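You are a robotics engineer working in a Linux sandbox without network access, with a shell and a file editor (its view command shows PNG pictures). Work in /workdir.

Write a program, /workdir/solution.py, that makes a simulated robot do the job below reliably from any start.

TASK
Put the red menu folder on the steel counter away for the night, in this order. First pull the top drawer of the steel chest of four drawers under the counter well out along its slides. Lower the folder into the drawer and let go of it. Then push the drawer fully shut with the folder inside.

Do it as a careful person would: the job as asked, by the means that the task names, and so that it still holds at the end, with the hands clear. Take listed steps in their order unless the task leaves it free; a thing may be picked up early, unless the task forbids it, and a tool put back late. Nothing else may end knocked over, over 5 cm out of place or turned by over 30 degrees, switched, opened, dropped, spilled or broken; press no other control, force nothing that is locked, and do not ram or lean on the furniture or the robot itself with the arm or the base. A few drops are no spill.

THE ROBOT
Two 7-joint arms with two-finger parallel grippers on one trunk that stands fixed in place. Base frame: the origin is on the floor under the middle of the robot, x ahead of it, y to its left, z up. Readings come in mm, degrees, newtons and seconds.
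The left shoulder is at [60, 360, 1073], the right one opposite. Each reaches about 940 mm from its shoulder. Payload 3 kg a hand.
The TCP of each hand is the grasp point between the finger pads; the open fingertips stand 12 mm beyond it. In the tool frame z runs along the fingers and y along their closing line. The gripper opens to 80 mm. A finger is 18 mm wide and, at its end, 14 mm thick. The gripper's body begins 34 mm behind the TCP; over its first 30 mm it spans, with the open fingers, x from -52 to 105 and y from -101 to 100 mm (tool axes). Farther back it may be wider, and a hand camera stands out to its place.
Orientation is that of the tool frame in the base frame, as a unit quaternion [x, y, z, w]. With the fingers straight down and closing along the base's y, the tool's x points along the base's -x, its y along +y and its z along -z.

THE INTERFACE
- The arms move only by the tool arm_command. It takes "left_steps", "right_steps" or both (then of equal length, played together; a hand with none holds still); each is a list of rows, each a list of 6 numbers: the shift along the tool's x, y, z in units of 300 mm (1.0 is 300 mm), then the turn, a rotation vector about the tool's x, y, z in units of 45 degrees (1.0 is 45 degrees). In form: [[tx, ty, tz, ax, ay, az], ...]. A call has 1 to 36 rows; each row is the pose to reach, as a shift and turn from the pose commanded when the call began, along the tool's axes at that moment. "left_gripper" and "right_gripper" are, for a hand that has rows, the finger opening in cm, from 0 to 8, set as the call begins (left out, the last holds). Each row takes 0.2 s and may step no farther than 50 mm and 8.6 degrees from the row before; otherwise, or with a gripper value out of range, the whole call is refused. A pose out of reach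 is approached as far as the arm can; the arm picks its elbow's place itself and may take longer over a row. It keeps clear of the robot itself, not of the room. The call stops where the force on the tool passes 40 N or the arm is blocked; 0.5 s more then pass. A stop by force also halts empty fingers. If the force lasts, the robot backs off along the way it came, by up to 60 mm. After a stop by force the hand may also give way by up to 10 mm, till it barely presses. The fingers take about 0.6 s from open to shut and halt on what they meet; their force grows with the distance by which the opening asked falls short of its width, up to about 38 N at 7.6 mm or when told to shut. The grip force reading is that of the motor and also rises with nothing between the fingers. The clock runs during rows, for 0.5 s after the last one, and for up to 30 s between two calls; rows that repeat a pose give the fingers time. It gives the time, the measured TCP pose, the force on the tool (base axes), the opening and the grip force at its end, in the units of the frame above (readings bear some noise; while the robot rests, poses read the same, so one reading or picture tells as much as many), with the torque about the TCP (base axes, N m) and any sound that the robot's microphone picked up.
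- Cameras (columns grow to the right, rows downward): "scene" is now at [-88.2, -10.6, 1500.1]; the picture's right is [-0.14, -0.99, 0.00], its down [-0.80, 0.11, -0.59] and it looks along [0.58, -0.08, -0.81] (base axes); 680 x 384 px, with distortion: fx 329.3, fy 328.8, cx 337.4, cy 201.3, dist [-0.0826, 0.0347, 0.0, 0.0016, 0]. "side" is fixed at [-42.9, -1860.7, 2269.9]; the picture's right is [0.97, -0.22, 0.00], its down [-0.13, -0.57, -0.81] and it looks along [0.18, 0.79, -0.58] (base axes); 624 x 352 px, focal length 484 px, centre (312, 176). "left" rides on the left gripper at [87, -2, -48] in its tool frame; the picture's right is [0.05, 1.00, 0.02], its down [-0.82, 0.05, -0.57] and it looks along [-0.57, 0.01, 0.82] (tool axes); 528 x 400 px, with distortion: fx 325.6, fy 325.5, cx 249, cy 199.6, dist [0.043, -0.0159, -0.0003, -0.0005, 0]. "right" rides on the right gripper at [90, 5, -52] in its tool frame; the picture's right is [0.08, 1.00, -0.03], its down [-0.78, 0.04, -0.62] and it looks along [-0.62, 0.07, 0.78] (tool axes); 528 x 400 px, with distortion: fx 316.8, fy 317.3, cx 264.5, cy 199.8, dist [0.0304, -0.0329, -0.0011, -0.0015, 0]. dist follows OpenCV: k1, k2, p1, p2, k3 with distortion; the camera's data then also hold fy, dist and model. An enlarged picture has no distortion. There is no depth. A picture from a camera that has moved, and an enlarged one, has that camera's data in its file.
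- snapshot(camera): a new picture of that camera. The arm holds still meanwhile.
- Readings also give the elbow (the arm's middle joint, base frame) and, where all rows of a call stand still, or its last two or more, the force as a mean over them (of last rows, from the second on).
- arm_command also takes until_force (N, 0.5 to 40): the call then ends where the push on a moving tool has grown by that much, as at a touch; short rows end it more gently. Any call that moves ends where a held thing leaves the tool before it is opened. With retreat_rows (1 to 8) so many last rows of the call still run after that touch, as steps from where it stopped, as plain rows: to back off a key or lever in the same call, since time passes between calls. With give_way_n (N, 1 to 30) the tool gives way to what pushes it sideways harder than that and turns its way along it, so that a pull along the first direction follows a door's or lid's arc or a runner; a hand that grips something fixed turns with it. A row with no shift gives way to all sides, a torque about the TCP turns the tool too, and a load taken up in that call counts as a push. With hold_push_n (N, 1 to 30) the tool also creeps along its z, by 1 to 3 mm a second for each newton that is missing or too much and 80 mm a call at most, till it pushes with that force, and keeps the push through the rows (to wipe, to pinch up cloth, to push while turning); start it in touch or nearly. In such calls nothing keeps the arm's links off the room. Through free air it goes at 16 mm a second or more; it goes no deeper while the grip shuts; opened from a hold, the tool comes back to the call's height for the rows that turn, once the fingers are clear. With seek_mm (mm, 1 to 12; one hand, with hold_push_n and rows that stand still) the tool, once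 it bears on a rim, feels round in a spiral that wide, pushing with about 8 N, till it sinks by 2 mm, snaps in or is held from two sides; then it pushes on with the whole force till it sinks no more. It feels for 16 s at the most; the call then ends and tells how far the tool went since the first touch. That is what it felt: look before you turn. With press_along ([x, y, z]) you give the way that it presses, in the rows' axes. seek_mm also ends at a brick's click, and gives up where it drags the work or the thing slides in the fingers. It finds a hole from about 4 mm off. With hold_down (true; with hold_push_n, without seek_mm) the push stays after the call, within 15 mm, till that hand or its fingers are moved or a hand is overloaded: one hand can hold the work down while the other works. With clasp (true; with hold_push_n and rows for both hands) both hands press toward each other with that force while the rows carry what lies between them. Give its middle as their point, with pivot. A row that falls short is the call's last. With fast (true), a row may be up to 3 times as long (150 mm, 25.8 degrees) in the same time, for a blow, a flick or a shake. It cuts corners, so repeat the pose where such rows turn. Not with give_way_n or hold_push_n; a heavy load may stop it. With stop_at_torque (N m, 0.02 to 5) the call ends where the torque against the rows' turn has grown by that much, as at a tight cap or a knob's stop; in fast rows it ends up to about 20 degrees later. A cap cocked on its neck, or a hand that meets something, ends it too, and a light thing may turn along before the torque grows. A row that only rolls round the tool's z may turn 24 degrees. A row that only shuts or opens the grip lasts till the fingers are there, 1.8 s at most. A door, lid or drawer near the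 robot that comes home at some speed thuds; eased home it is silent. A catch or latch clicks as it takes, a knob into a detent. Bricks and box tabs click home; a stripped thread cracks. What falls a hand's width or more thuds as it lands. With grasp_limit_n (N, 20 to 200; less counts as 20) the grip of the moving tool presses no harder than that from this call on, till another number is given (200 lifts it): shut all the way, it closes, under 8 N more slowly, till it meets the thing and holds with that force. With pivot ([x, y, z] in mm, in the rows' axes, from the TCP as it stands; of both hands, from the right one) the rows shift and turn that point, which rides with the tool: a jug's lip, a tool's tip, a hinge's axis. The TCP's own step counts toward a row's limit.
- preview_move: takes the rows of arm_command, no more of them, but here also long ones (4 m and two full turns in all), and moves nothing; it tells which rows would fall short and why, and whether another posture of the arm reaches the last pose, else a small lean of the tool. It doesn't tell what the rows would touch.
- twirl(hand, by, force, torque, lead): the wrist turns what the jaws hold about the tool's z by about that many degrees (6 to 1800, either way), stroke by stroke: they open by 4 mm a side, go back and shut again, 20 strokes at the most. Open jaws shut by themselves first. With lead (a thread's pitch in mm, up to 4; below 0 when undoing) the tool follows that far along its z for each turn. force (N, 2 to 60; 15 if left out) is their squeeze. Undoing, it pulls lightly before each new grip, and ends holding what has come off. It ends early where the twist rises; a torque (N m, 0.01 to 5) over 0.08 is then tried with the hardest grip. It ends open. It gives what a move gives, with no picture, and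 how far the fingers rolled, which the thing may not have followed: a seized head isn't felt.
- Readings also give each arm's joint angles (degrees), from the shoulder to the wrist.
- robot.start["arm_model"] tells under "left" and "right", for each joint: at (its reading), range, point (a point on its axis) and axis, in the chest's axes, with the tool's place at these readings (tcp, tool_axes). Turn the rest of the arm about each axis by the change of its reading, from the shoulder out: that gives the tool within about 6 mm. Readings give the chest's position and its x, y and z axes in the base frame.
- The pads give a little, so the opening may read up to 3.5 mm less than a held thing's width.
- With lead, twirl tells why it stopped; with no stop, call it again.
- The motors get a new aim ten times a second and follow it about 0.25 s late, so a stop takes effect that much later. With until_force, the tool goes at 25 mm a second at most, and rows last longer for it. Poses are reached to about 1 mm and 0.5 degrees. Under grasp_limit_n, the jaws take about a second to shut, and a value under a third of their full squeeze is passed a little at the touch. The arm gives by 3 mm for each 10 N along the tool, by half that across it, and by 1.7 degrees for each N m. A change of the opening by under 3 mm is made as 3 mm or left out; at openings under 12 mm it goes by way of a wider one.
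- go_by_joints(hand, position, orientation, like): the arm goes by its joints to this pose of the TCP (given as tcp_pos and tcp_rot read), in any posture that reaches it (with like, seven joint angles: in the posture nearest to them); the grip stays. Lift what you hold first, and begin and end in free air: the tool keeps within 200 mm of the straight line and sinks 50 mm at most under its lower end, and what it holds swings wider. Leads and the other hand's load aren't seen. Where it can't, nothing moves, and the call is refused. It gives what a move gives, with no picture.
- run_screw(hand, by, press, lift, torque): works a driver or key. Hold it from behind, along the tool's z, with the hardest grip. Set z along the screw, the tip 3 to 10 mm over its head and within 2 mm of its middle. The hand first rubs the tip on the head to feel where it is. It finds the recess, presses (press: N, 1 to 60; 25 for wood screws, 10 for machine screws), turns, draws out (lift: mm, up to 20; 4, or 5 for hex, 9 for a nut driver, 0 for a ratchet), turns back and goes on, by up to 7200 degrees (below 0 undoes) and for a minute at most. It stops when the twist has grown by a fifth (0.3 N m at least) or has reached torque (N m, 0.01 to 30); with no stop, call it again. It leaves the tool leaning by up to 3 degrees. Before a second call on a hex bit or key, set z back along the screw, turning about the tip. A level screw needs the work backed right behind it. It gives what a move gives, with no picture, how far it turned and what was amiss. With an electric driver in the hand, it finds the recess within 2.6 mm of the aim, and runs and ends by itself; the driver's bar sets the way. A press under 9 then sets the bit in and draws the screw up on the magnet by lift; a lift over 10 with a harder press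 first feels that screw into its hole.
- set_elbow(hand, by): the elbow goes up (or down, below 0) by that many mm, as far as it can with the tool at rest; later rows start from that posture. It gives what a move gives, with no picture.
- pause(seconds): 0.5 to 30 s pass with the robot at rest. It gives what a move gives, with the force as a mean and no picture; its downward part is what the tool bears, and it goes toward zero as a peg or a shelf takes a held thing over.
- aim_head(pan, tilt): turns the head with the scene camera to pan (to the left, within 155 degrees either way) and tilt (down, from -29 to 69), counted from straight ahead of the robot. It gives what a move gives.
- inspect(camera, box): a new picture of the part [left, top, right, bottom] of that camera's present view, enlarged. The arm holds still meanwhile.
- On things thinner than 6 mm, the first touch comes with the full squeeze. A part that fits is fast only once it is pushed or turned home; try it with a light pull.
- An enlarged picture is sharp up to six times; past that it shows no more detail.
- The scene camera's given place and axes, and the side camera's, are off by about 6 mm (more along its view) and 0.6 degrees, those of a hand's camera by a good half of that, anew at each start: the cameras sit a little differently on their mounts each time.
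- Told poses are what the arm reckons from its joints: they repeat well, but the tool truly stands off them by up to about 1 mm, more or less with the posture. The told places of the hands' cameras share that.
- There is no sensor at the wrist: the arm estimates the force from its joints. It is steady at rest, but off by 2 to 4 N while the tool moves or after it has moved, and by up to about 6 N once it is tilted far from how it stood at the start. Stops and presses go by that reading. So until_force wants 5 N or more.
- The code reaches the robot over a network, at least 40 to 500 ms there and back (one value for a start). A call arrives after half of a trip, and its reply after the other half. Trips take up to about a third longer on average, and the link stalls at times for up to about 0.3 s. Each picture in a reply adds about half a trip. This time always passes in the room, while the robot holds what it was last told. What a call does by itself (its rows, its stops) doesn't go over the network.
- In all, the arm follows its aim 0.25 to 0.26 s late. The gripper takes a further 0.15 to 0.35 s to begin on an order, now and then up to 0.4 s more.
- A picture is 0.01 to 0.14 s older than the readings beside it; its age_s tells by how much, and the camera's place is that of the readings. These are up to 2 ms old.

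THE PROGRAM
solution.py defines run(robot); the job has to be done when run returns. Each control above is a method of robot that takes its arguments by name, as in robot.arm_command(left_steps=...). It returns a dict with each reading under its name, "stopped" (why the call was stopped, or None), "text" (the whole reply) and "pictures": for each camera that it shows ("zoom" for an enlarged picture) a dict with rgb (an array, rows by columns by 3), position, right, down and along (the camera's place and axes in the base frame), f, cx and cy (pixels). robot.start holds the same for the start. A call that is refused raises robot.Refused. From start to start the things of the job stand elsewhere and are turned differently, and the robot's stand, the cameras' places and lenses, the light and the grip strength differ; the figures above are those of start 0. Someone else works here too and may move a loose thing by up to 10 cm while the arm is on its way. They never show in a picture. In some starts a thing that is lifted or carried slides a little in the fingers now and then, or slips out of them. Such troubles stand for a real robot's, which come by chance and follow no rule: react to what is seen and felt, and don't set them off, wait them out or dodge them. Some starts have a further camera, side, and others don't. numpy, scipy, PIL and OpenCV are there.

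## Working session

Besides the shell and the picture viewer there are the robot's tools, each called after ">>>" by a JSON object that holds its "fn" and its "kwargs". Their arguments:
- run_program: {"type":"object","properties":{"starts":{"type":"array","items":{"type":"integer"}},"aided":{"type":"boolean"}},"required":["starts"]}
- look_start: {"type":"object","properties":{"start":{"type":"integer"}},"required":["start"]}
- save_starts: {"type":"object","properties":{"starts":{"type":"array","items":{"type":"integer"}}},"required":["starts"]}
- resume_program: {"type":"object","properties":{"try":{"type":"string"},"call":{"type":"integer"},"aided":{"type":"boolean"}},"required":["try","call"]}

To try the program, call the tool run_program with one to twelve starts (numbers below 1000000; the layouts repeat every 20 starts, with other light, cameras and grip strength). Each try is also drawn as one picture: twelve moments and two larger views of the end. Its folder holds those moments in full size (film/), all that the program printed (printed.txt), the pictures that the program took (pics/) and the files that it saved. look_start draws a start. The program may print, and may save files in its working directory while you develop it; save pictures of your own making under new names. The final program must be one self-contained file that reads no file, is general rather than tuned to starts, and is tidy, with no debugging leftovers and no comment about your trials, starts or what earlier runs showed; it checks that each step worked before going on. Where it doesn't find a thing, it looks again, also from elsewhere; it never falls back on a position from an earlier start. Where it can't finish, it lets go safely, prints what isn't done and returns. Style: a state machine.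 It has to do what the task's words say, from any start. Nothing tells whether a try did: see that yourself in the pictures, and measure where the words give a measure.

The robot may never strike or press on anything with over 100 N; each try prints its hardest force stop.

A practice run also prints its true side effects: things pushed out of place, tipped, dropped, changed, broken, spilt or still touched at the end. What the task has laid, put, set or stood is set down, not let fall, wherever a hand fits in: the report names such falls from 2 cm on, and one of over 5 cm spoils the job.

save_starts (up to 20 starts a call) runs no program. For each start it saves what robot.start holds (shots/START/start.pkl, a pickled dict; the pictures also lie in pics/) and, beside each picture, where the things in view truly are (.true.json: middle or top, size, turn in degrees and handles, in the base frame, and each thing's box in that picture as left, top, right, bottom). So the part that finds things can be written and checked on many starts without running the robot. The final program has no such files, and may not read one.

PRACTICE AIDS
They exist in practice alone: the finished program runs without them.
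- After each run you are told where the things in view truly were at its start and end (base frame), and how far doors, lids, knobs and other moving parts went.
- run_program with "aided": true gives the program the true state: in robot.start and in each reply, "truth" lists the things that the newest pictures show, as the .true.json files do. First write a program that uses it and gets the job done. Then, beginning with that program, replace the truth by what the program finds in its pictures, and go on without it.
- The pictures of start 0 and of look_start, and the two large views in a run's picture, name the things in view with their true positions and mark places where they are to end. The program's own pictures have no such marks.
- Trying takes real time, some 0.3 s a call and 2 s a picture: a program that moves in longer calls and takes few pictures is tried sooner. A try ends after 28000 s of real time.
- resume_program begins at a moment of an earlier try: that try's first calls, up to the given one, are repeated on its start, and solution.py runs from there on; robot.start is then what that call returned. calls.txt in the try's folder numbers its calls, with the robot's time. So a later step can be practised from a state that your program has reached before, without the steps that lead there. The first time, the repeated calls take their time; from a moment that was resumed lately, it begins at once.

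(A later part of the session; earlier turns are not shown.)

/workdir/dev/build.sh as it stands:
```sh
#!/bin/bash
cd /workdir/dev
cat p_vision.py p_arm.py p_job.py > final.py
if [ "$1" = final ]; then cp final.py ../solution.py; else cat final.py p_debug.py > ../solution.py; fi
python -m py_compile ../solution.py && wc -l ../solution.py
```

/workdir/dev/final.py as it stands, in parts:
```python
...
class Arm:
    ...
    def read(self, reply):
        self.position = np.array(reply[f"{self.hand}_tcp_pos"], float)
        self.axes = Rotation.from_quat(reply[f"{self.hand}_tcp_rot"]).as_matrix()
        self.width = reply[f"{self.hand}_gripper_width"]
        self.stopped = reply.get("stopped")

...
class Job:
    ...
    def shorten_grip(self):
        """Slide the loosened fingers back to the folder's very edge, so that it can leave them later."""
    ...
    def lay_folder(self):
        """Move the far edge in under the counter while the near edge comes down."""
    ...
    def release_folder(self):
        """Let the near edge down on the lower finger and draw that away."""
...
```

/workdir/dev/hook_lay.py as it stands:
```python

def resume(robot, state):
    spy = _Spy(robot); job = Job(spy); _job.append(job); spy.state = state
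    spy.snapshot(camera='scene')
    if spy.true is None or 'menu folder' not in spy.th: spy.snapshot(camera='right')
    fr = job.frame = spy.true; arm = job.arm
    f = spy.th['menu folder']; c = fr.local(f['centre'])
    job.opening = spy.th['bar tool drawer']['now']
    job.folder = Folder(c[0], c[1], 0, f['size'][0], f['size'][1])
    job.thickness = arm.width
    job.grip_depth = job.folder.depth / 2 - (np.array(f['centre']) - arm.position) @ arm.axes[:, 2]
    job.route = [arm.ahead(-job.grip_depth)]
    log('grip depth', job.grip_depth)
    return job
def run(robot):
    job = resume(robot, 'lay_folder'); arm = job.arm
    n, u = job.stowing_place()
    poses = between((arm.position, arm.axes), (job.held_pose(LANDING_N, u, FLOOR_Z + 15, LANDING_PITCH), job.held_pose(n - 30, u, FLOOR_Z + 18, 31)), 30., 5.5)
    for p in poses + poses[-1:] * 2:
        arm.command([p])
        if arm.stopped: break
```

```bash
cd /workdir && d=$(ls -d runs/* | tail -1); echo $d; tail -n +2 $d/log.txt | sed 's/q \[[^]]*\]//' | cut -c1-220; echo; grep -A12 "STATE slide_folder" runs/061_start210/log.txt | sed 's/q \[[^]]*\]//' | cut -c1-200 | head -24
```

```text
runs/062_start209
grip depth 1.6207086113631703
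    2 t107 R  1 [-202.4  -43.    32.4] pitch 50 F [-0.4  1.  -4.1] w 21.8 g 21.2     | in tool [  3.  -0. 138.] tilt 51 foot -189 D358.9
    3 t108 R  1 [-181.5  -42.9   16.8] pitch 45 F [-1.1  2.3 -3.8] w 21.8 g 20.9     | in tool [  2.   0. 138.] tilt 45 foot -189 D358.9
    4 t109 R  1 [-162.3  -42.6    0.9] pitch 40 F [ 0.1  2.2 -4. ] w 21.8 g 21.1     | in tool [  3.   1. 138.] tilt 40 foot -187 D358.9
    5 t110 R  1 [-140.5  -43.3  -16.4] pitch 36 F [-0.9  1.4 -4.7] w 22.1 g 21.0     | in tool [  2.   5. 141.] tilt 38 foot -198 D358.9
    6 t111 R  1 [-121.8  -43.   -31. ] pitch 31 F [-0.5  0.7 -3.8] w 21.8 g 20.9     | in tool [  3.   6. 140.] tilt 33 foot -195 D358.9
    7 t112 R  1 [-119.8  -42.8  -32.2] pitch 31 F [-1.1  1.8 -3.5] w 21.8 g 21.1     | in tool [  3.   5. 141.] tilt 33 foot -196 D358.9
    8 t113 R  1 [-121.2  -43.1  -31.8] pitch 31 F [-0.8  0.9 -3.8] w 21.8 g 20.9     | in tool [  3.   5. 141.] tilt 33 foot -195 D358.9

STATE slide_folder
   28 t60 R  6 [ 175.2 -148.3  110.9] pitch 75 F [-0.5  3.6  0.9] w 79.9 g 0.1     
   29 snapshot {'camera': 'right'}  folder [ 213.7 -162.9   11.4] yaw -5 tilt 0 size [282.0, 208.0, 22.0] drawer 395.9
   30 t62 R  2 [ 175.6 -148.1   47. ] pitch 75 F [ 2.9  1.8 -1.2] w 79.9 g 0.1     
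   31 t65 R 21 [ 176.1 -148.7   36.4] pitch 75 F [1.1 2.9 1.6] w 79.9 g 0.1  {'until_force': 6.0} row 15 (right hand): the force on the tool changed by as much as was asked  
   32 t67 R  3 [ 176.  -148.6   36.2] pitch 75 F [ 0.2  0.3 11. ] w 79.9 g 0.1  {'hold_push_n': 10.0}   
   33 t68 R 27 [ 176.1 -148.5   36.5] pitch 75 F [0.5 2.6 2.4] w 79.7 g 0.0  {'hold_push_n': 10.0} row 1 (right hand): the force on the tool passed its limit at 40 N (the re  
   34 t69 R  3 [ 175.6 -148.5  136.3] pitch 75 F [ 2.7  1.8 -0.6] w 79.9 g 0.1     
STATE find_folder
   35 t71 R  5 [  87.2 -163.9  269.6] pitch 50 F [2.  3.6 1.9] w 79.9 g 0.1  {'right_gripper': 8.0}   
   36 snapshot {'camera': 'right'}  folder [ 213.7 -162.9   11.4] yaw -5 tilt 0 size [282.0, 208.0, 22.0] drawer 395.9
  => folder [ 212.6 -163.1] yaw -4.8 size 275.3 201.6
STATE slide_folder
   37 t73 R  6 [ 176.5 -147.4  111.2] pitch 75 F [0.4 1.3 0.4] w 79.9 g 0.1     
   38 snapshot {'camera': 'right'}  folder [ 213.7 -162.9   11.4] yaw -5 tilt 0 size [282.0, 208.0, 22.0] drawer 395.9
   39 t74 R  2 [ 176.  -148.8   46.4] pitch 75 F [1.7 1.8 1.9] w 79.9 g 0.0     
   40 t78 R 21 [ 176.3 -148.5   36.5] pitch 75 F [0.9 2.3 0.7] w 79.9 g 0.1  {'until_force': 6.0} row 16 (right hand): the force on the tool changed by as much as was asked  
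   41 t80 R  3 [ 176.2 -149.    36.5] pitch 75 F [-0.4 -0.8 11. ] w 79.9 g 0.0  {'hold_push_n': 10.0}   
   42 t86 R 27 [  42.5 -151.7   36.3] pitch 75 F [ 4.9  1.3 11.3] w 79.9 g 0.0  {'hold_push_n': 10.0}   
   43 t87 R  3 [  41.  -152.2  132.6] pitch 75 F [ 1.6  2.  -0.9] w 79.9 g 0.1     
STATE find_folder
   44 t89 R  5 [ -46.2 -167.1  270.3] pitch 50 F [-0.4  2.5  0.2] w 79.9 g 0.0  {'right_gripper': 8.0}   
   45 snapshot {'camera': 'right'}  folder [  80.5 -162.9   11.4] yaw -1 tilt 0 size [282.0, 208.0, 22.0] drawer 395.9
  => folder [  80.5 -163.5] yaw -1.1 size 275.5 201.8
```

```bash
cd /workdir && python - <<'E'
s=open('dev/hook_lay.py').read()
s=s[:s.index("def run(robot):")]+'''def run(robot):
    job = resume(robot, 'shorten_grip')
    job.shorten_grip(); job.lay_folder()
    job.park = lambda: None
    job.release_folder()
EDGE_GRIP = 13.0
'''
open('dev/hook_lay.py','w').write(s)
E
cat dev/final.py dev/p_debug.py dev/hook_lay.py > solution.py
```

```text
(no output)
```

>>> {"fn": "resume_program", "kwargs": {"try": "061_start209", "call": 46, "aided": true}}

```text
start 209: the program crashed; ended at 107 s after 8 calls; force stops 0; side effects: none; picture: runs/063_start209/film.png
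truly, at the start (base frame, mm): bar tool drawer middle [758.0, -123.0, 702.0], slid to 61.3 (shut 0.0, open 484.0); menu folder middle [701.0, -254.0, 869.0], turned 152.0 degrees; highball glass middle [469.0, -293.0, 931.0], turned -130.0 degrees; tumbler middle [547.0, -430.0, 911.0], turned 95.0 degrees; beer glass middle [374.0, -427.0, 933.0], turned 65.0 degrees; polisher's switch middle [763.0, 51.0, 901.0], turned to -0.0 degrees (shut 0.0, open 50.0); polishing brush middle [854.0, -35.0, 1032.0], turned to 0.0 degrees (shut 0.0, open 360.0); lid of the cherry well middle [823.0, -498.0, 921.0], turned to -0.0 degrees (shut 0.0, open 95.0); cherry middle [819.0, -468.0, 873.0], turned 62.0 degrees; lid of the onion well middle [754.0, -571.0, 921.0], turned to -0.0 degrees (shut 0.0, open 95.0); lid of the olive well middle [891.0, -425.0, 921.0], turned to -0.0 degrees (shut 0.0, open 95.0); onion middle [749.0, -540.0, 873.0], turned 107.0 degrees; cherry middle [807.0, -509.0, 873.0], turned -66.0 degrees; glasswasher power switch middle [408.0, -313.0, 765.0], turned to 50.0 degrees (shut 0.0, open 50.0); olive middle [884.0, -396.0, 873.0], turned -178.0 degrees; olive middle [875.0, -432.0, 873.0], turned 91.0 degrees
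truly, at the end (base frame, mm): bar tool drawer middle [541.0, 80.0, 702.0], slid to 358.4 (shut 0.0, open 484.0); menu folder middle [620.0, -57.0, 682.0], turned 136.0 degrees; bar tool drawer top [624.0, 2.0, 655.0], turned -133.0 degrees; polisher's switch middle [763.0, 51.0, 901.0], turned to -0.0 degrees (shut 0.0, open 50.0); bottle opener middle [645.0, 214.0, 657.0], turned -92.0 degrees; highball glass middle [469.0, -293.0, 931.0], turned -130.0 degrees; glasswasher power switch middle [408.0, -313.0, 765.0], turned to 50.0 degrees (shut 0.0, open 50.0); polishing brush middle [854.0, -35.0, 1032.0], turned to 0.0 degrees (shut 0.0, open 360.0)
truly, parts that move: bar tool drawer slides from 0 (shut) to 484 (open) mm: 61.3 at the start, 59.8 to 359.1 on the way, 358.4 at the end; polisher's switch turns from 0 (shut) to 50 (open) degrees: -0 at the start, -0 to -0 on the way, -0 at the end; polishing brush turns from 0 (shut) to 360 (open) degrees: 0 at the start, 0 to 0 on the way, 0 at the end; lid of the cherry well turns from 0 (shut) to 95 (open) degrees: -0 at the start, -0 to -0 on the way, -0 at the end; lid of the onion well turns from 0 (shut) to 95 (open) degrees: -0 at the start, -0 to -0 on the way, -0 at the end; lid of the olive well turns from 0 (shut) to 95 (open) degrees: -0 at the start, -0 to -0 on the way, -0 at the end; glasswasher power switch turns from 0 (shut) to 50 (open) degrees: 50 at the start, 50 to 50 on the way, 50 at the end; coaster drawer slides from 0 (shut) to 484 (open) mm: 0 at the start, 0 to 0 on the way, 0 at the end
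Traceback (most recent call last):
  File "solution.py", line 1035, in run
    job.shorten_grip(); job.lay_folder()
                        ~~~~~~~~~~~~~~^^
  File "solution.py", line 992, in g
    return f(self)
  File "solution.py", line 822, in lay_folder
    self.carry(self.held_pose(LANDING_N, u, FLOOR_Z + 15, LANDING_PITCH),
    ~~~~~~~~~~^^^^^^^^^^^^^^^^^^^^^^^^^^^^^^^^^^^^^^^^^^^^^^^^^^^^^^^^^^^
  File "solution.py", line 774, in carry
    self.check_load(arrived)
    ~~~~~~~~~~~~~~~^^^^^^^^^
  File "solution.py", line 784, in check_load
    raise Trouble("the folder has slipped out")
<run_path>.Trouble: the folder has slipped out
```

>>> {"fn": "resume_program", "kwargs": {"try": "061_start126", "call": 46, "aided": true}}

```text
start 126: the program ran to its end; ended at 133 s after 13 calls; force stops 0; side effects: none; picture: runs/064_start126/film.png
truly, at the start (base frame, mm): bar tool drawer middle [856.0, -131.0, 714.0], slid to 29.8 (shut 0.0, open 484.0); menu folder middle [848.0, -261.0, 880.0], turned 177.0 degrees; polisher's switch middle [720.0, 11.0, 913.0], turned to -0.0 degrees (shut 0.0, open 50.0); highball glass middle [769.0, -511.0, 942.0], turned -172.0 degrees; polishing brush middle [845.0, 1.0, 1044.0], turned to 0.0 degrees (shut 0.0, open 360.0)
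truly, at the end (base frame, mm): bar tool drawer middle [490.0, -101.0, 714.0], slid to 397.0 (shut 0.0, open 484.0); menu folder middle [604.0, -150.0, 678.0], turned 175.0 degrees; bar tool drawer top [603.0, -110.0, 667.0], turned -95.0 degrees; polisher's switch middle [720.0, 11.0, 913.0], turned to -0.0 degrees (shut 0.0, open 50.0); polishing brush middle [845.0, 1.0, 1044.0], turned to 0.0 degrees (shut 0.0, open 360.0); bottle opener middle [526.0, 109.0, 669.0], turned -95.0 degrees
truly, parts that move: bar tool drawer slides from 0 (shut) to 484 (open) mm: 29.8 at the start, 29.8 to 397 on the way, 397 at the end; polisher's switch turns from 0 (shut) to 50 (open) degrees: -0 at the start, -0 to -0 on the way, -0 at the end; polishing brush turns from 0 (shut) to 360 (open) degrees: 0 at the start, 0 to 0 on the way, 0 at the end; glasswasher power switch turns from 0 (shut) to 50 (open) degrees: 50 at the start, 50 to 50 on the way, 50 at the end; glasswasher programme dial turns from 0 (shut) to 90 (open) degrees: -0 at the start, -0 to -0 on the way, -0 at the end; coaster drawer slides from 0 (shut) to 484 (open) mm: 0 at the start, 0 to 0 on the way, 0 at the end; lid of the olive well turns from 0 (shut) to 95 (open) degrees: -0 at the start, -0 to -0 on the way, -0 at the end; lid of the cherry well turns from 0 (shut) to 95 (open) degrees: -0 at the start, -0 to -0 on the way, -0 at the end
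```

```bash
cd /workdir && for d in $(ls -d runs/* | tail -2); do echo $d; grep -B1 -A20 "STATE lay_folder" $d/log.txt | sed 's/q \[[^]]*\]//; s/{.*}//' | cut -c1-170; done; echo; grep -A4 "STATE release_folder" runs/061_start126/log.txt | sed 's/q \[[^]]*\]//; s/{.*}//' | cut -c1-170
```

```text
runs/063_start209
    7 t105 R  3 [-192.8  -47.     7.6] pitch 50 F [ 0.9  1.5 -2. ] w 21.8 g 21.1     | in tool [  2.  -0. 126.] tilt 50 foot -203 D358.9
STATE lay_folder
    8 t107 R  5 [-111.6  -42.6  -35.3] pitch 31 F [-0.4  1.3 -2.1] w 25.5 g 0.0     | in tool [  4.  18. 165.] tilt 24 foot -203 D358.0
runs/064_start126
    7 t115 R  3 [-191.5  -38.8    7.6] pitch 50 F [-1.   0.8 -2.8] w 21.1 g 28.2     | in tool [  2.  -1. 126.] tilt 50 foot -203 D396.6
STATE lay_folder
    8 t118 R  5 [-127.1  -38.3  -35.5] pitch 32 F [-1.9  1.6 -5.1] w 20.9 g 28.0     | in tool [  2.   0. 126.] tilt 32 foot -186 D396.6
    9 t120 R  7 [-106.9  -38.9  -59.4] pitch 27 F [-3.9  1.2 -5. ] w 20.9 g 28.0     | in tool [  2.   1. 126.] tilt 27 foot -190 D396.6
   10 t121 R  3 [-106.1  -38.9  -69.9] pitch 27 F [-3.6  0.9 -3.5] w 20.9 g 28.2     | in tool [  2.   1. 126.] tilt 27 foot -203 D396.6
STATE release_folder
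   11 t124 R  3 [-105.9  -38.7  -70. ] pitch 27 F [-4.1  1.9 -3. ] w 80.0 g 0.1     | in tool [  2.  18. 125.] tilt 21 foot -203 D396.6
   12 t130 R 27 [-153.9  -37.8 -152.5] pitch 51 F [-0.9 -0.1 -2.2] w 80.0 g 0.0     | in tool [  1. -65.  85.] tilt 6 foot -203 D396.6
   13 t132 R  8 [-152.3  -37.8   97.8] pitch 70 F [-1.   1.5 -0.7] w 80.0 g 0.0     | in tool [  1.   4. 306.] tilt 0 foot -203 D397.0

STATE release_folder
   56 t124 R  3 [-115.9  -39.2  -67.3] pitch 27 F [-2.1 -0.2 -1.9] w 80.0 g 0.0     | in tool [  2.  16. 135.] tilt 21 foot -203 D396.6
   57 t130 R 27 [-153.7  -39.5 -152.5] pitch 51 F [-0.7 -0.7 -0.5] w 80.0 g 0.0     | in tool [  2. -90. 123.] tilt 0 foot -203 D396.6
   58 t132 R  8 [-153.1  -40.5   97.6] pitch 70 F [-0.8  0.5 -0.5] w 80.0 g 0.1     | in tool [  3. -41. 322.] tilt 0 foot -203 D396.6
   59 go_by_joints   folder [  -6.3  -41.2 -191.6] yaw -0 tilt 0 size [283.0, 197.0, 21.0] drawer 396.6
```

```bash
cd /workdir && bash dev/build.sh final && diff dev/good3/solution.py solution.py; awk 'length>120' solution.py | wc -l; python - <<'E'
import ast,re
src=open('/workdir/solution.py').read(); t=ast.parse(src)
names=[n.name for n in ast.walk(t) if isinstance(n,(ast.FunctionDef,ast.ClassDef))]+[x.id for n in t.body if isinstance(n,ast.Assign) for x in n.targets]
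print('unused:',[n for n in names if len(re.findall(r'\b'+n+r'\b',src))<2])
print('file/truth use:',re.findall(r'\bopen\(|truth|pickle|imwrite',src))
E
```

```text
935 ../solution.py
56a57
> CARRY_Z = 28.0              # it is carried this high, as its far edge may sag and must not rub
793,796c794,797
<         self.carry(self.arm.shifted(12.0 * UP),
<                    self.held_pose((far_n + 35) / 2, (far_u + edge_u) / 2, 12, 14, folder.yaw),
<                    self.held_pose(35, edge_u, 12, 30, folder.yaw),
<                    self.held_pose(LANDING_N, u, 10, 40),
---
>         self.carry(self.arm.shifted(CARRY_Z * UP),
>                    self.held_pose((far_n + 35) / 2, (far_u + edge_u) / 2, CARRY_Z, 14, folder.yaw),
>                    self.held_pose(35, edge_u, CARRY_Z, 30, folder.yaw),
>                    self.held_pose(LANDING_N, u, CARRY_Z, 40),
0
unused: []
file/truth use: []
```

>>> {"fn": "run_program", "kwargs": {"starts": [212,213,214,215,216,217,218,219,220,221]}}

```text
start 212: the program ran to its end; ended at 185 s after 81 calls; force stops 0; side effects: none; picture: runs/065_start212/film.png
truly, at the start (base frame, mm): bar tool drawer middle [834.0, 141.0, 699.0], slid to 56.1 (shut 0.0, open 484.0); menu folder middle [884.0, 22.0, 865.0], turned 6.0 degrees; highball glass middle [761.0, -237.0, 928.0], turned -83.0 degrees; tumbler middle [857.0, -258.0, 908.0], turned 129.0 degrees; polisher's switch middle [705.0, 263.0, 898.0], turned to -0.0 degrees (shut 0.0, open 50.0); beer glass middle [807.0, -405.0, 930.0], turned -171.0 degrees; glasswasher power switch middle [725.0, -244.0, 762.0], turned to 50.0 degrees (shut 0.0, open 50.0); glasswasher programme dial middle [736.0, -344.0, 755.0], turned to -0.0 degrees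 (shut 0.0, open 90.0); polishing brush middle [830.0, 271.0, 1029.0], turned to 0.0 degrees (shut 0.0, open 360.0)
truly, at the end (base frame, mm): bar tool drawer middle [889.0, 144.0, 699.0], slid to 0.0 (shut 0.0, open 484.0); menu folder middle [1061.0, 118.0, 663.0], turned 4.0 degrees
truly, parts that move: bar tool drawer slides from 0 (shut) to 484 (open) mm: 56.1 at the start, -0 to 400 on the way, 0 at the end; polisher's switch turns from 0 (shut) to 50 (open) degrees: -0 at the start, -0 to -0 on the way, -0 at the end; glasswasher power switch turns from 0 (shut) to 50 (open) degrees: 50 at the start, 50 to 50 on the way, 50 at the end; glasswasher programme dial turns from 0 (shut) to 90 (open) degrees: -0 at the start, -0 to -0 on the way, -0 at the end; polishing brush turns from 0 (shut) to 360 (open) degrees: 0 at the start, 0 to 0 on the way, 0 at the end; coaster drawer slides from 0 (shut) to 484 (open) mm: 0 at the start, 0 to 0 on the way, 0 at the end; lid of the olive well turns from 0 (shut) to 95 (open) degrees: -0 at the start, -0 to -0 on the way, -0 at the end; lid of the cherry well turns from 0 (shut) to 95 (open) degrees: -0 at the start, -0 to -0 on the way, -0 at the end

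start 213: the program ran to its end; ended at 169 s after 69 calls; force stops 0; side effects: none; picture: runs/065_start213/film.png
truly, at the start (base frame, mm): bar tool drawer middle [859.0, 28.0, 707.0], slid to 31.1 (shut 0.0, open 484.0); menu folder middle [875.0, -70.0, 874.0], turned 3.0 degrees; polisher's switch middle [707.0, 150.0, 906.0], turned to -0.0 degrees (shut 0.0, open 50.0); polishing brush middle [832.0, 157.0, 1037.0], turned to 0.0 degrees (shut 0.0, open 360.0); highball glass middle [773.0, -331.0, 936.0], turned -95.0 degrees
truly, at the end (base frame, mm): bar tool drawer middle [890.0, 29.0, 707.0], slid to 0.0 (shut 0.0, open 484.0); menu folder middle [908.0, -27.0, 671.0], turned -9.0 degrees
truly, parts that move: bar tool drawer slides from 0 (shut) to 484 (open) mm: 31.1 at the start, -0 to 403.3 on the way, 0 at the end; polisher's switch turns from 0 (shut) to 50 (open) degrees: -0 at the start, -0 to -0 on the way, -0 at the end; polishing brush turns from 0 (shut) to 360 (open) degrees: 0 at the start, 0 to 0 on the way, 0 at the end; glasswasher power switch turns from 0 (shut) to 50 (open) degrees: 50 at the start, 50 to 50 on the way, 50 at the end; glasswasher programme dial turns from 0 (shut) to 90 (open) degrees: -0 at the start, -0 to -0 on the way, -0 at the end; coaster drawer slides from 0 (shut) to 484 (open) mm: 0 at the start, 0 to 0 on the way, 0 at the end; lid of the olive well turns from 0 (shut) to 95 (open) degrees: -0 at the start, -0 to -0 on the way, -0 at the end; lid of the cherry well turns from 0 (shut) to 95 (open) degrees: -0 at the start, -0 to -0 on the way, -0 at the end
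Setback in lower_folder: the folder has slipped out
Not done as asked: the folder slipped into the drawer before it was laid down.

start 214: the program ran to its end; ended at 163 s after 81 calls; force stops 0; side effects: none; picture: runs/065_start214/film.png
truly, at the start (base frame, mm): bar tool drawer middle [844.0, -200.0, 702.0], slid to 0.0 (shut 0.0, open 484.0); menu folder middle [717.0, -320.0, 868.0], turned -29.0 degrees; highball glass middle [506.0, -405.0, 930.0], turned -168.0 degrees; polishing brush middle [898.0, -71.0, 1032.0], turned to 0.0 degrees (shut 0.0, open 360.0); tumbler middle [567.0, -510.0, 911.0], turned 164.0 degrees; polisher's switch middle [808.0, 17.0, 901.0], turned to -0.0 degrees (shut 0.0, open 50.0); glasswasher power switch middle [446.0, -341.0, 765.0], turned to 50.0 degrees (shut 0.0, open 50.0); beer glass middle [327.0, -489.0, 933.0], turned 70.0 degrees
truly, at the end (base frame, mm): bar tool drawer middle [844.0, -200.0, 702.0], slid to -0.0 (shut 0.0, open 484.0); menu folder middle [949.0, -356.0, 666.0], turned -45.0 degrees; beer glass middle [327.0, -489.0, 933.0], turned 70.0 degrees; highball glass middle [506.0, -405.0, 930.0], turned -168.0 degrees; tumbler middle [567.0, -510.0, 911.0], turned 164.0 degrees; orange middle [261.0, -587.0, 893.0], turned 23.0 degrees; orange middle [385.0, -664.0, 893.0], turned 116.0 degrees
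truly, parts that move: bar tool drawer slides from 0 (shut) to 484 (open) mm: 0 at the start, 0 to 401.2 on the way, -0 at the end; polishing brush turns from 0 (shut) to 360 (open) degrees: 0 at the start, 0 to 0 on the way, 0 at the end; polisher's switch turns from 0 (shut) to 50 (open) degrees: -0 at the start, -0 to -0 on the way, -0 at the end; glasswasher power switch turns from 0 (shut) to 50 (open) degrees: 50 at the start, 50 to 50 on the way, 50 at the end; glasswasher programme dial turns from 0 (shut) to 90 (open) degrees: -0 at the start, -0 to -0 on the way, -0 at the end; coaster drawer slides from 0 (shut) to 484 (open) mm: 0 at the start, 0 to 0 on the way, 0 at the end; cloth drawer slides from 0 (shut) to 484 (open) mm: 0 at the start, 0 to 0 on the way, 0 at the end; lid of the cherry well turns from 0 (shut) to 95 (open) degrees: -0 at the start, -0 to -0 on the way, -0 at the end

start 215: the program ran to its end; ended at 158 s after 81 calls; force stops 0; side effects: none; picture: runs/065_start215/film.png
truly, at the start (base frame, mm): bar tool drawer middle [992.0, -11.0, 701.0], slid to 0.0 (shut 0.0, open 484.0); menu folder middle [895.0, -156.0, 868.0], turned -19.0 degrees; highball glass middle [890.0, -327.0, 930.0], turned -143.0 degrees; glasswasher power switch middle [773.0, -371.0, 764.0], turned to 50.0 degrees (shut 0.0, open 50.0); polisher's switch middle [827.0, 134.0, 900.0], turned to -0.0 degrees (shut 0.0, open 50.0); beer glass middle [922.0, -458.0, 932.0], turned 167.0 degrees; glasswasher programme dial middle [769.0, -471.0, 757.0], turned to -0.0 degrees (shut 0.0, open 90.0)
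truly, at the end (base frame, mm): bar tool drawer middle [992.0, -11.0, 701.0], slid to -0.0 (shut 0.0, open 484.0); menu folder middle [1156.0, -66.0, 665.0], turned -5.0 degrees
truly, parts that move: bar tool drawer slides from 0 (shut) to 484 (open) mm: 0 at the start, 0 to 401.2 on the way, -0 at the end; glasswasher power switch turns from 0 (shut) to 50 (open) degrees: 50 at the start, 50 to 50 on the way, 50 at the end; polisher's switch turns from 0 (shut) to 50 (open) degrees: -0 at the start, -0 to -0 on the way, -0 at the end; glasswasher programme dial turns from 0 (shut) to 90 (open) degrees: -0 at the start, -0 to -0 on the way, -0 at the end; polishing brush turns from 0 (shut) to 360 (open) degrees: 0 at the start, 0 to 0 on the way, 0 at the end; coaster drawer slides from 0 (shut) to 484 (open) mm: 0 at the start, 0 to 0 on the way, 0 at the end; cloth drawer slides from 0 (shut) to 484 (open) mm: 0 at the start, 0 to 0 on the way, 0 at the end; lid of the olive well turns from 0 (shut) to 95 (open) degrees: -0 at the start, -0 to -0 on the way, -0 at the end

start 216: the program ran to its end; ended at 166 s after 81 calls; force stops 0; side effects: none; picture: runs/065_start216/film.png
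truly, at the start (base frame, mm): bar tool drawer middle [866.0, 98.0, 695.0], slid to 60.4 (shut 0.0, open 484.0); menu folder middle [860.0, -45.0, 862.0], turned -163.0 degrees; polisher's switch middle [755.0, 233.0, 894.0], turned to -0.0 degrees (shut 0.0, open 50.0); highball glass middle [775.0, -250.0, 924.0], turned -164.0 degrees; polishing brush middle [880.0, 228.0, 1025.0], turned to 0.0 degrees (shut 0.0, open 360.0); glasswasher power switch middle [725.0, -274.0, 758.0], turned to 50.0 degrees (shut 0.0, open 50.0); beer glass middle [777.0, -444.0, 926.0], turned 113.0 degrees
truly, at the end (base frame, mm): bar tool drawer middle [927.0, 96.0, 695.0], slid to -0.0 (shut 0.0, open 484.0); menu folder middle [1096.0, 41.0, 659.0], turned 177.0 degrees
truly, parts that move: bar tool drawer slides from 0 (shut) to 484 (open) mm: 60.4 at the start, -0 to 395.1 on the way, -0 at the end; polisher's switch turns from 0 (shut) to 50 (open) degrees: -0 at the start, -0 to -0 on the way, -0 at the end; polishing brush turns from 0 (shut) to 360 (open) degrees: 0 at the start, 0 to 0 on the way, 0 at the end; glasswasher power switch turns from 0 (shut) to 50 (open) degrees: 50 at the start, 50 to 50 on the way, 50 at the end; glasswasher programme dial turns from 0 (shut) to 90 (open) degrees: -0 at the start, -0 to -0 on the way, -0 at the end; coaster drawer slides from 0 (shut) to 484 (open) mm: 0 at the start, 0 to 0 on the way, 0 at the end; lid of the olive well turns from 0 (shut) to 95 (open) degrees: -0 at the start, -0 to -0 on the way, -0 at the end; lid of the cherry well turns from 0 (shut) to 95 (open) degrees: -0 at the start, -0 to -0 on the way, -0 at the end

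start 217: the program ran to its end; ended at 160 s after 69 calls; force stops 0; side effects: none; picture: runs/065_start217/film.png
truly, at the start (base frame, mm): bar tool drawer middle [771.0, -107.0, 701.0], slid to 76.9 (shut 0.0, open 484.0); menu folder middle [799.0, -250.0, 867.0], turned 158.0 degrees; polishing brush middle [803.0, 22.0, 1030.0], turned to 0.0 degrees (shut 0.0, open 360.0); polisher's switch middle [678.0, 28.0, 899.0], turned to -0.0 degrees (shut 0.0, open 50.0); highball glass middle [740.0, -448.0, 929.0], turned -131.0 degrees; glasswasher power switch middle [641.0, -478.0, 764.0], turned to 50.0 degrees (shut 0.0, open 50.0); tumbler middle [805.0, -538.0, 909.0], turned -153.0 degrees; beer glass middle [763.0, -667.0, 932.0], turned 157.0 degrees; glasswasher programme dial middle [642.0, -579.0, 757.0], turned to -0.0 degrees (shut 0.0, open 90.0); orange middle [657.0, -739.0, 891.0], turned 84.0 degrees
truly, at the end (base frame, mm): bar tool drawer middle [848.0, -111.0, 701.0], slid to -0.0 (shut 0.0, open 484.0); menu folder middle [921.0, -120.0, 664.0], turned -169.0 degrees
truly, parts that move: bar tool drawer slides from 0 (shut) to 484 (open) mm: 76.9 at the start, -0 to 405.6 on the way, -0 at the end; polishing brush turns from 0 (shut) to 360 (open) degrees: 0 at the start, 0 to 0 on the way, 0 at the end; polisher's switch turns from 0 (shut) to 50 (open) degrees: -0 at the start, -0 to -0 on the way, -0 at the end; glasswasher power switch turns from 0 (shut) to 50 (open) degrees: 50 at the start, 50 to 50 on the way, 50 at the end; glasswasher programme dial turns from 0 (shut) to 90 (open) degrees: -0 at the start, -0 to -0 on the way, -0 at the end; coaster drawer slides from 0 (shut) to 484 (open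) mm: 0 at the start, 0 to 0 on the way, 0 at the end; lid of the olive well turns from 0 (shut) to 95 (open) degrees: -0 at the start, -0 to -0 on the way, -0 at the end; lid of the cherry well turns from 0 (shut) to 95 (open) degrees: -0 at the start, -0 to -0 on the way, -0 at the end
Setback in lower_folder: the folder has slipped out
Not done as asked: the folder slipped into the drawer before it was laid down.

start 218: the program ran to its end; ended at 158 s after 81 calls; force stops 0; side effects: none; picture: runs/065_start218/film.png
truly, at the start (base frame, mm): bar tool drawer middle [913.0, 4.0, 702.0], slid to 0.0 (shut 0.0, open 484.0); menu folder middle [842.0, -96.0, 868.0], turned 1.0 degrees; polisher's switch middle [734.0, 131.0, 901.0], turned to -0.0 degrees (shut 0.0, open 50.0); polishing brush middle [860.0, 133.0, 1032.0], turned to 0.0 degrees (shut 0.0, open 360.0); highball glass middle [796.0, -410.0, 930.0], turned -168.0 degrees; glasswasher power switch middle [731.0, -377.0, 765.0], turned to 50.0 degrees (shut 0.0, open 50.0); beer glass middle [779.0, -527.0, 933.0], turned 101.0 degrees; glasswasher programme dial middle [738.0, -477.0, 758.0], turned to -0.0 degrees (shut 0.0, open 90.0)
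truly, at the end (base frame, mm): bar tool drawer middle [913.0, 4.0, 702.0], slid to -0.0 (shut 0.0, open 484.0); menu folder middle [1134.0, -57.0, 666.0], turned 1.0 degrees
truly, parts that move: bar tool drawer slides from 0 (shut) to 484 (open) mm: 0 at the start, 0 to 399.8 on the way, -0 at the end; polisher's switch turns from 0 (shut) to 50 (open) degrees: -0 at the start, -0 to -0 on the way, -0 at the end; polishing brush turns from 0 (shut) to 360 (open) degrees: 0 at the start, 0 to 0 on the way, 0 at the end; glasswasher power switch turns from 0 (shut) to 50 (open) degrees: 50 at the start, 50 to 50 on the way, 50 at the end; glasswasher programme dial turns from 0 (shut) to 90 (open) degrees: -0 at the start, -0 to -0 on the way, -0 at the end; coaster drawer slides from 0 (shut) to 484 (open) mm: 0 at the start, 0 to 0 on the way, 0 at the end; cloth drawer slides from 0 (shut) to 484 (open) mm: 0 at the start, 0 to 0 on the way, 0 at the end; lid of the olive well turns from 0 (shut) to 95 (open) degrees: -0 at the start, -0 to -0 on the way, -0 at the end

start 219: the program ran to its end; ended at 174 s after 90 calls; force stops 2, the hardest at 42 N; side effects: none; picture: runs/065_start219/film.png
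truly, at the start (base frame, mm): bar tool drawer middle [856.0, -56.0, 711.0], slid to 47.4 (shut 0.0, open 484.0); menu folder middle [838.0, -175.0, 878.0], turned 5.0 degrees; highball glass middle [732.0, -420.0, 940.0], turned -169.0 degrees; polisher's switch middle [727.0, 75.0, 910.0], turned to -0.0 degrees (shut 0.0, open 50.0); polishing brush middle [852.0, 74.0, 1041.0], turned to 0.0 degrees (shut 0.0, open 360.0); glasswasher power switch middle [713.0, -433.0, 774.0], turned to 50.0 degrees (shut 0.0, open 50.0); beer glass middle [801.0, -549.0, 942.0], turned 83.0 degrees; glasswasher programme dial middle [718.0, -533.0, 767.0], turned to -0.0 degrees (shut 0.0, open 90.0)
truly, at the end (base frame, mm): bar tool drawer middle [903.0, -56.0, 711.0], slid to 0.1 (shut 0.0, open 484.0); menu folder middle [1029.0, -99.0, 675.0], turned -1.0 degrees; highball glass middle [732.0, -420.0, 940.0], turned -169.0 degrees
truly, parts that move: bar tool drawer slides from 0 (shut) to 484 (open) mm: 47.4 at the start, -0 to 391.2 on the way, 0.1 at the end; polisher's switch turns from 0 (shut) to 50 (open) degrees: -0 at the start, -0 to -0 on the way, -0 at the end; polishing brush turns from 0 (shut) to 360 (open) degrees: 0 at the start, 0 to 0 on the way, 0 at the end; glasswasher power switch turns from 0 (shut) to 50 (open) degrees: 50 at the start, 50 to 50 on the way, 50 at the end; glasswasher programme dial turns from 0 (shut) to 90 (open) degrees: -0 at the start, -0 to -0 on the way, -0 at the end; coaster drawer slides from 0 (shut) to 484 (open) mm: 0 at the start, 0 to 0 on the way, 0 at the end; lid of the olive well turns from 0 (shut) to 95 (open) degrees: -0 at the start, -0 to -0 on the way, -0 at the end; lid of the cherry well turns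 from 0 (shut) to 95 (open) degrees: -0 at the start, -0 to -0 on the way, -0 at the end

start 220: the program ran to its end; ended at 158 s after 81 calls; force stops 0; side effects: none; picture: runs/065_start220/film.png
truly, at the start (base frame, mm): bar tool drawer middle [827.0, 85.0, 704.0], slid to 26.9 (shut 0.0, open 484.0); menu folder middle [761.0, -19.0, 871.0], turned 5.0 degrees; highball glass middle [736.0, -253.0, 933.0], turned -79.0 degrees; beer glass middle [762.0, -413.0, 935.0], turned 77.0 degrees; tumbler middle [820.0, -296.0, 913.0], turned 130.0 degrees; polisher's switch middle [667.0, 203.0, 903.0], turned to -0.0 degrees (shut 0.0, open 50.0); glasswasher power switch middle [698.0, -304.0, 767.0], turned to 50.0 degrees (shut 0.0, open 50.0); polishing brush middle [792.0, 213.0, 1034.0], turned to 0.0 degrees (shut 0.0, open 360.0); glasswasher programme dial middle [711.0, -404.0, 760.0], turned to -0.0 degrees (shut 0.0, open 90.0); orange middle [805.0, -548.0, 895.0], turned 104.0 degrees
truly, at the end (base frame, mm): bar tool drawer middle [854.0, 87.0, 704.0], slid to -0.0 (shut 0.0, open 484.0); menu folder middle [1034.0, 55.0, 668.0], turned 4.0 degrees
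truly, parts that move: bar tool drawer slides from 0 (shut) to 484 (open) mm: 26.9 at the start, -0 to 398.3 on the way, -0 at the end; polisher's switch turns from 0 (shut) to 50 (open) degrees: -0 at the start, -0 to -0 on the way, -0 at the end; glasswasher power switch turns from 0 (shut) to 50 (open) degrees: 50 at the start, 50 to 50 on the way, 50 at the end; polishing brush turns from 0 (shut) to 360 (open) degrees: 0 at the start, 0 to 0 on the way, 0 at the end; glasswasher programme dial turns from 0 (shut) to 90 (open) degrees: -0 at the start, -0 to -0 on the way, -0 at the end; coaster drawer slides from 0 (shut) to 484 (open) mm: 0 at the start, 0 to 0 on the way, 0 at the end; lid of the olive well turns from 0 (shut) to 95 (open) degrees: -0 at the start, -0 to -0 on the way, -0 at the end; lid of the cherry well turns from 0 (shut) to 95 (open) degrees: -0 at the start, -0 to -0 on the way, -0 at the end

start 221: the program ran to its end; ended at 170 s after 81 calls; force stops 0; side effects: none; picture: runs/065_start221/film.png
truly, at the start (base frame, mm): bar tool drawer middle [961.0, 168.0, 713.0], slid to 0.0 (shut 0.0, open 484.0); menu folder middle [870.0, 60.0, 879.0], turned 4.0 degrees; highball glass middle [863.0, -174.0, 941.0], turned -129.0 degrees; polisher's switch middle [775.0, 284.0, 911.0], turned to -0.0 degrees (shut 0.0, open 50.0); beer glass middle [858.0, -372.0, 944.0], turned 118.0 degrees; glasswasher power switch middle [804.0, -223.0, 776.0], turned to 50.0 degrees (shut 0.0, open 50.0); tumbler middle [931.0, -275.0, 921.0], turned 115.0 degrees; glasswasher programme dial middle [817.0, -322.0, 769.0], turned to -0.0 degrees (shut 0.0, open 90.0); polishing brush middle [900.0, 294.0, 1043.0],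 turned to 0.0 degrees (shut 0.0, open 360.0)
truly, at the end (base frame, mm): bar tool drawer middle [961.0, 168.0, 713.0], slid to 0.0 (shut 0.0, open 484.0); menu folder middle [1127.0, 139.0, 676.0], turned 5.0 degrees
truly, parts that move: bar tool drawer slides from 0 (shut) to 484 (open) mm: 0 at the start, 0 to 400.8 on the way, 0 at the end; polisher's switch turns from 0 (shut) to 50 (open) degrees: -0 at the start, -0 to -0 on the way, -0 at the end; glasswasher power switch turns from 0 (shut) to 50 (open) degrees: 50 at the start, 50 to 50 on the way, 50 at the end; glasswasher programme dial turns from 0 (shut) to 90 (open) degrees: -0 at the start, -0 to -0 on the way, -0 at the end; polishing brush turns from 0 (shut) to 360 (open) degrees: 0 at the start, 0 to 0 on the way, 0 at the end; coaster drawer slides from 0 (shut) to 484 (open) mm: 0 at the start, 0 to 0 on the way, 0 at the end; cloth drawer slides from 0 (shut) to 484 (open) mm: 0 at the start, 0 to 0 on the way, 0 at the end; lid of the olive well turns from 0 (shut) to 95 (open) degrees: -0 at the start, -0 to -0 on the way, -0 at the end
```

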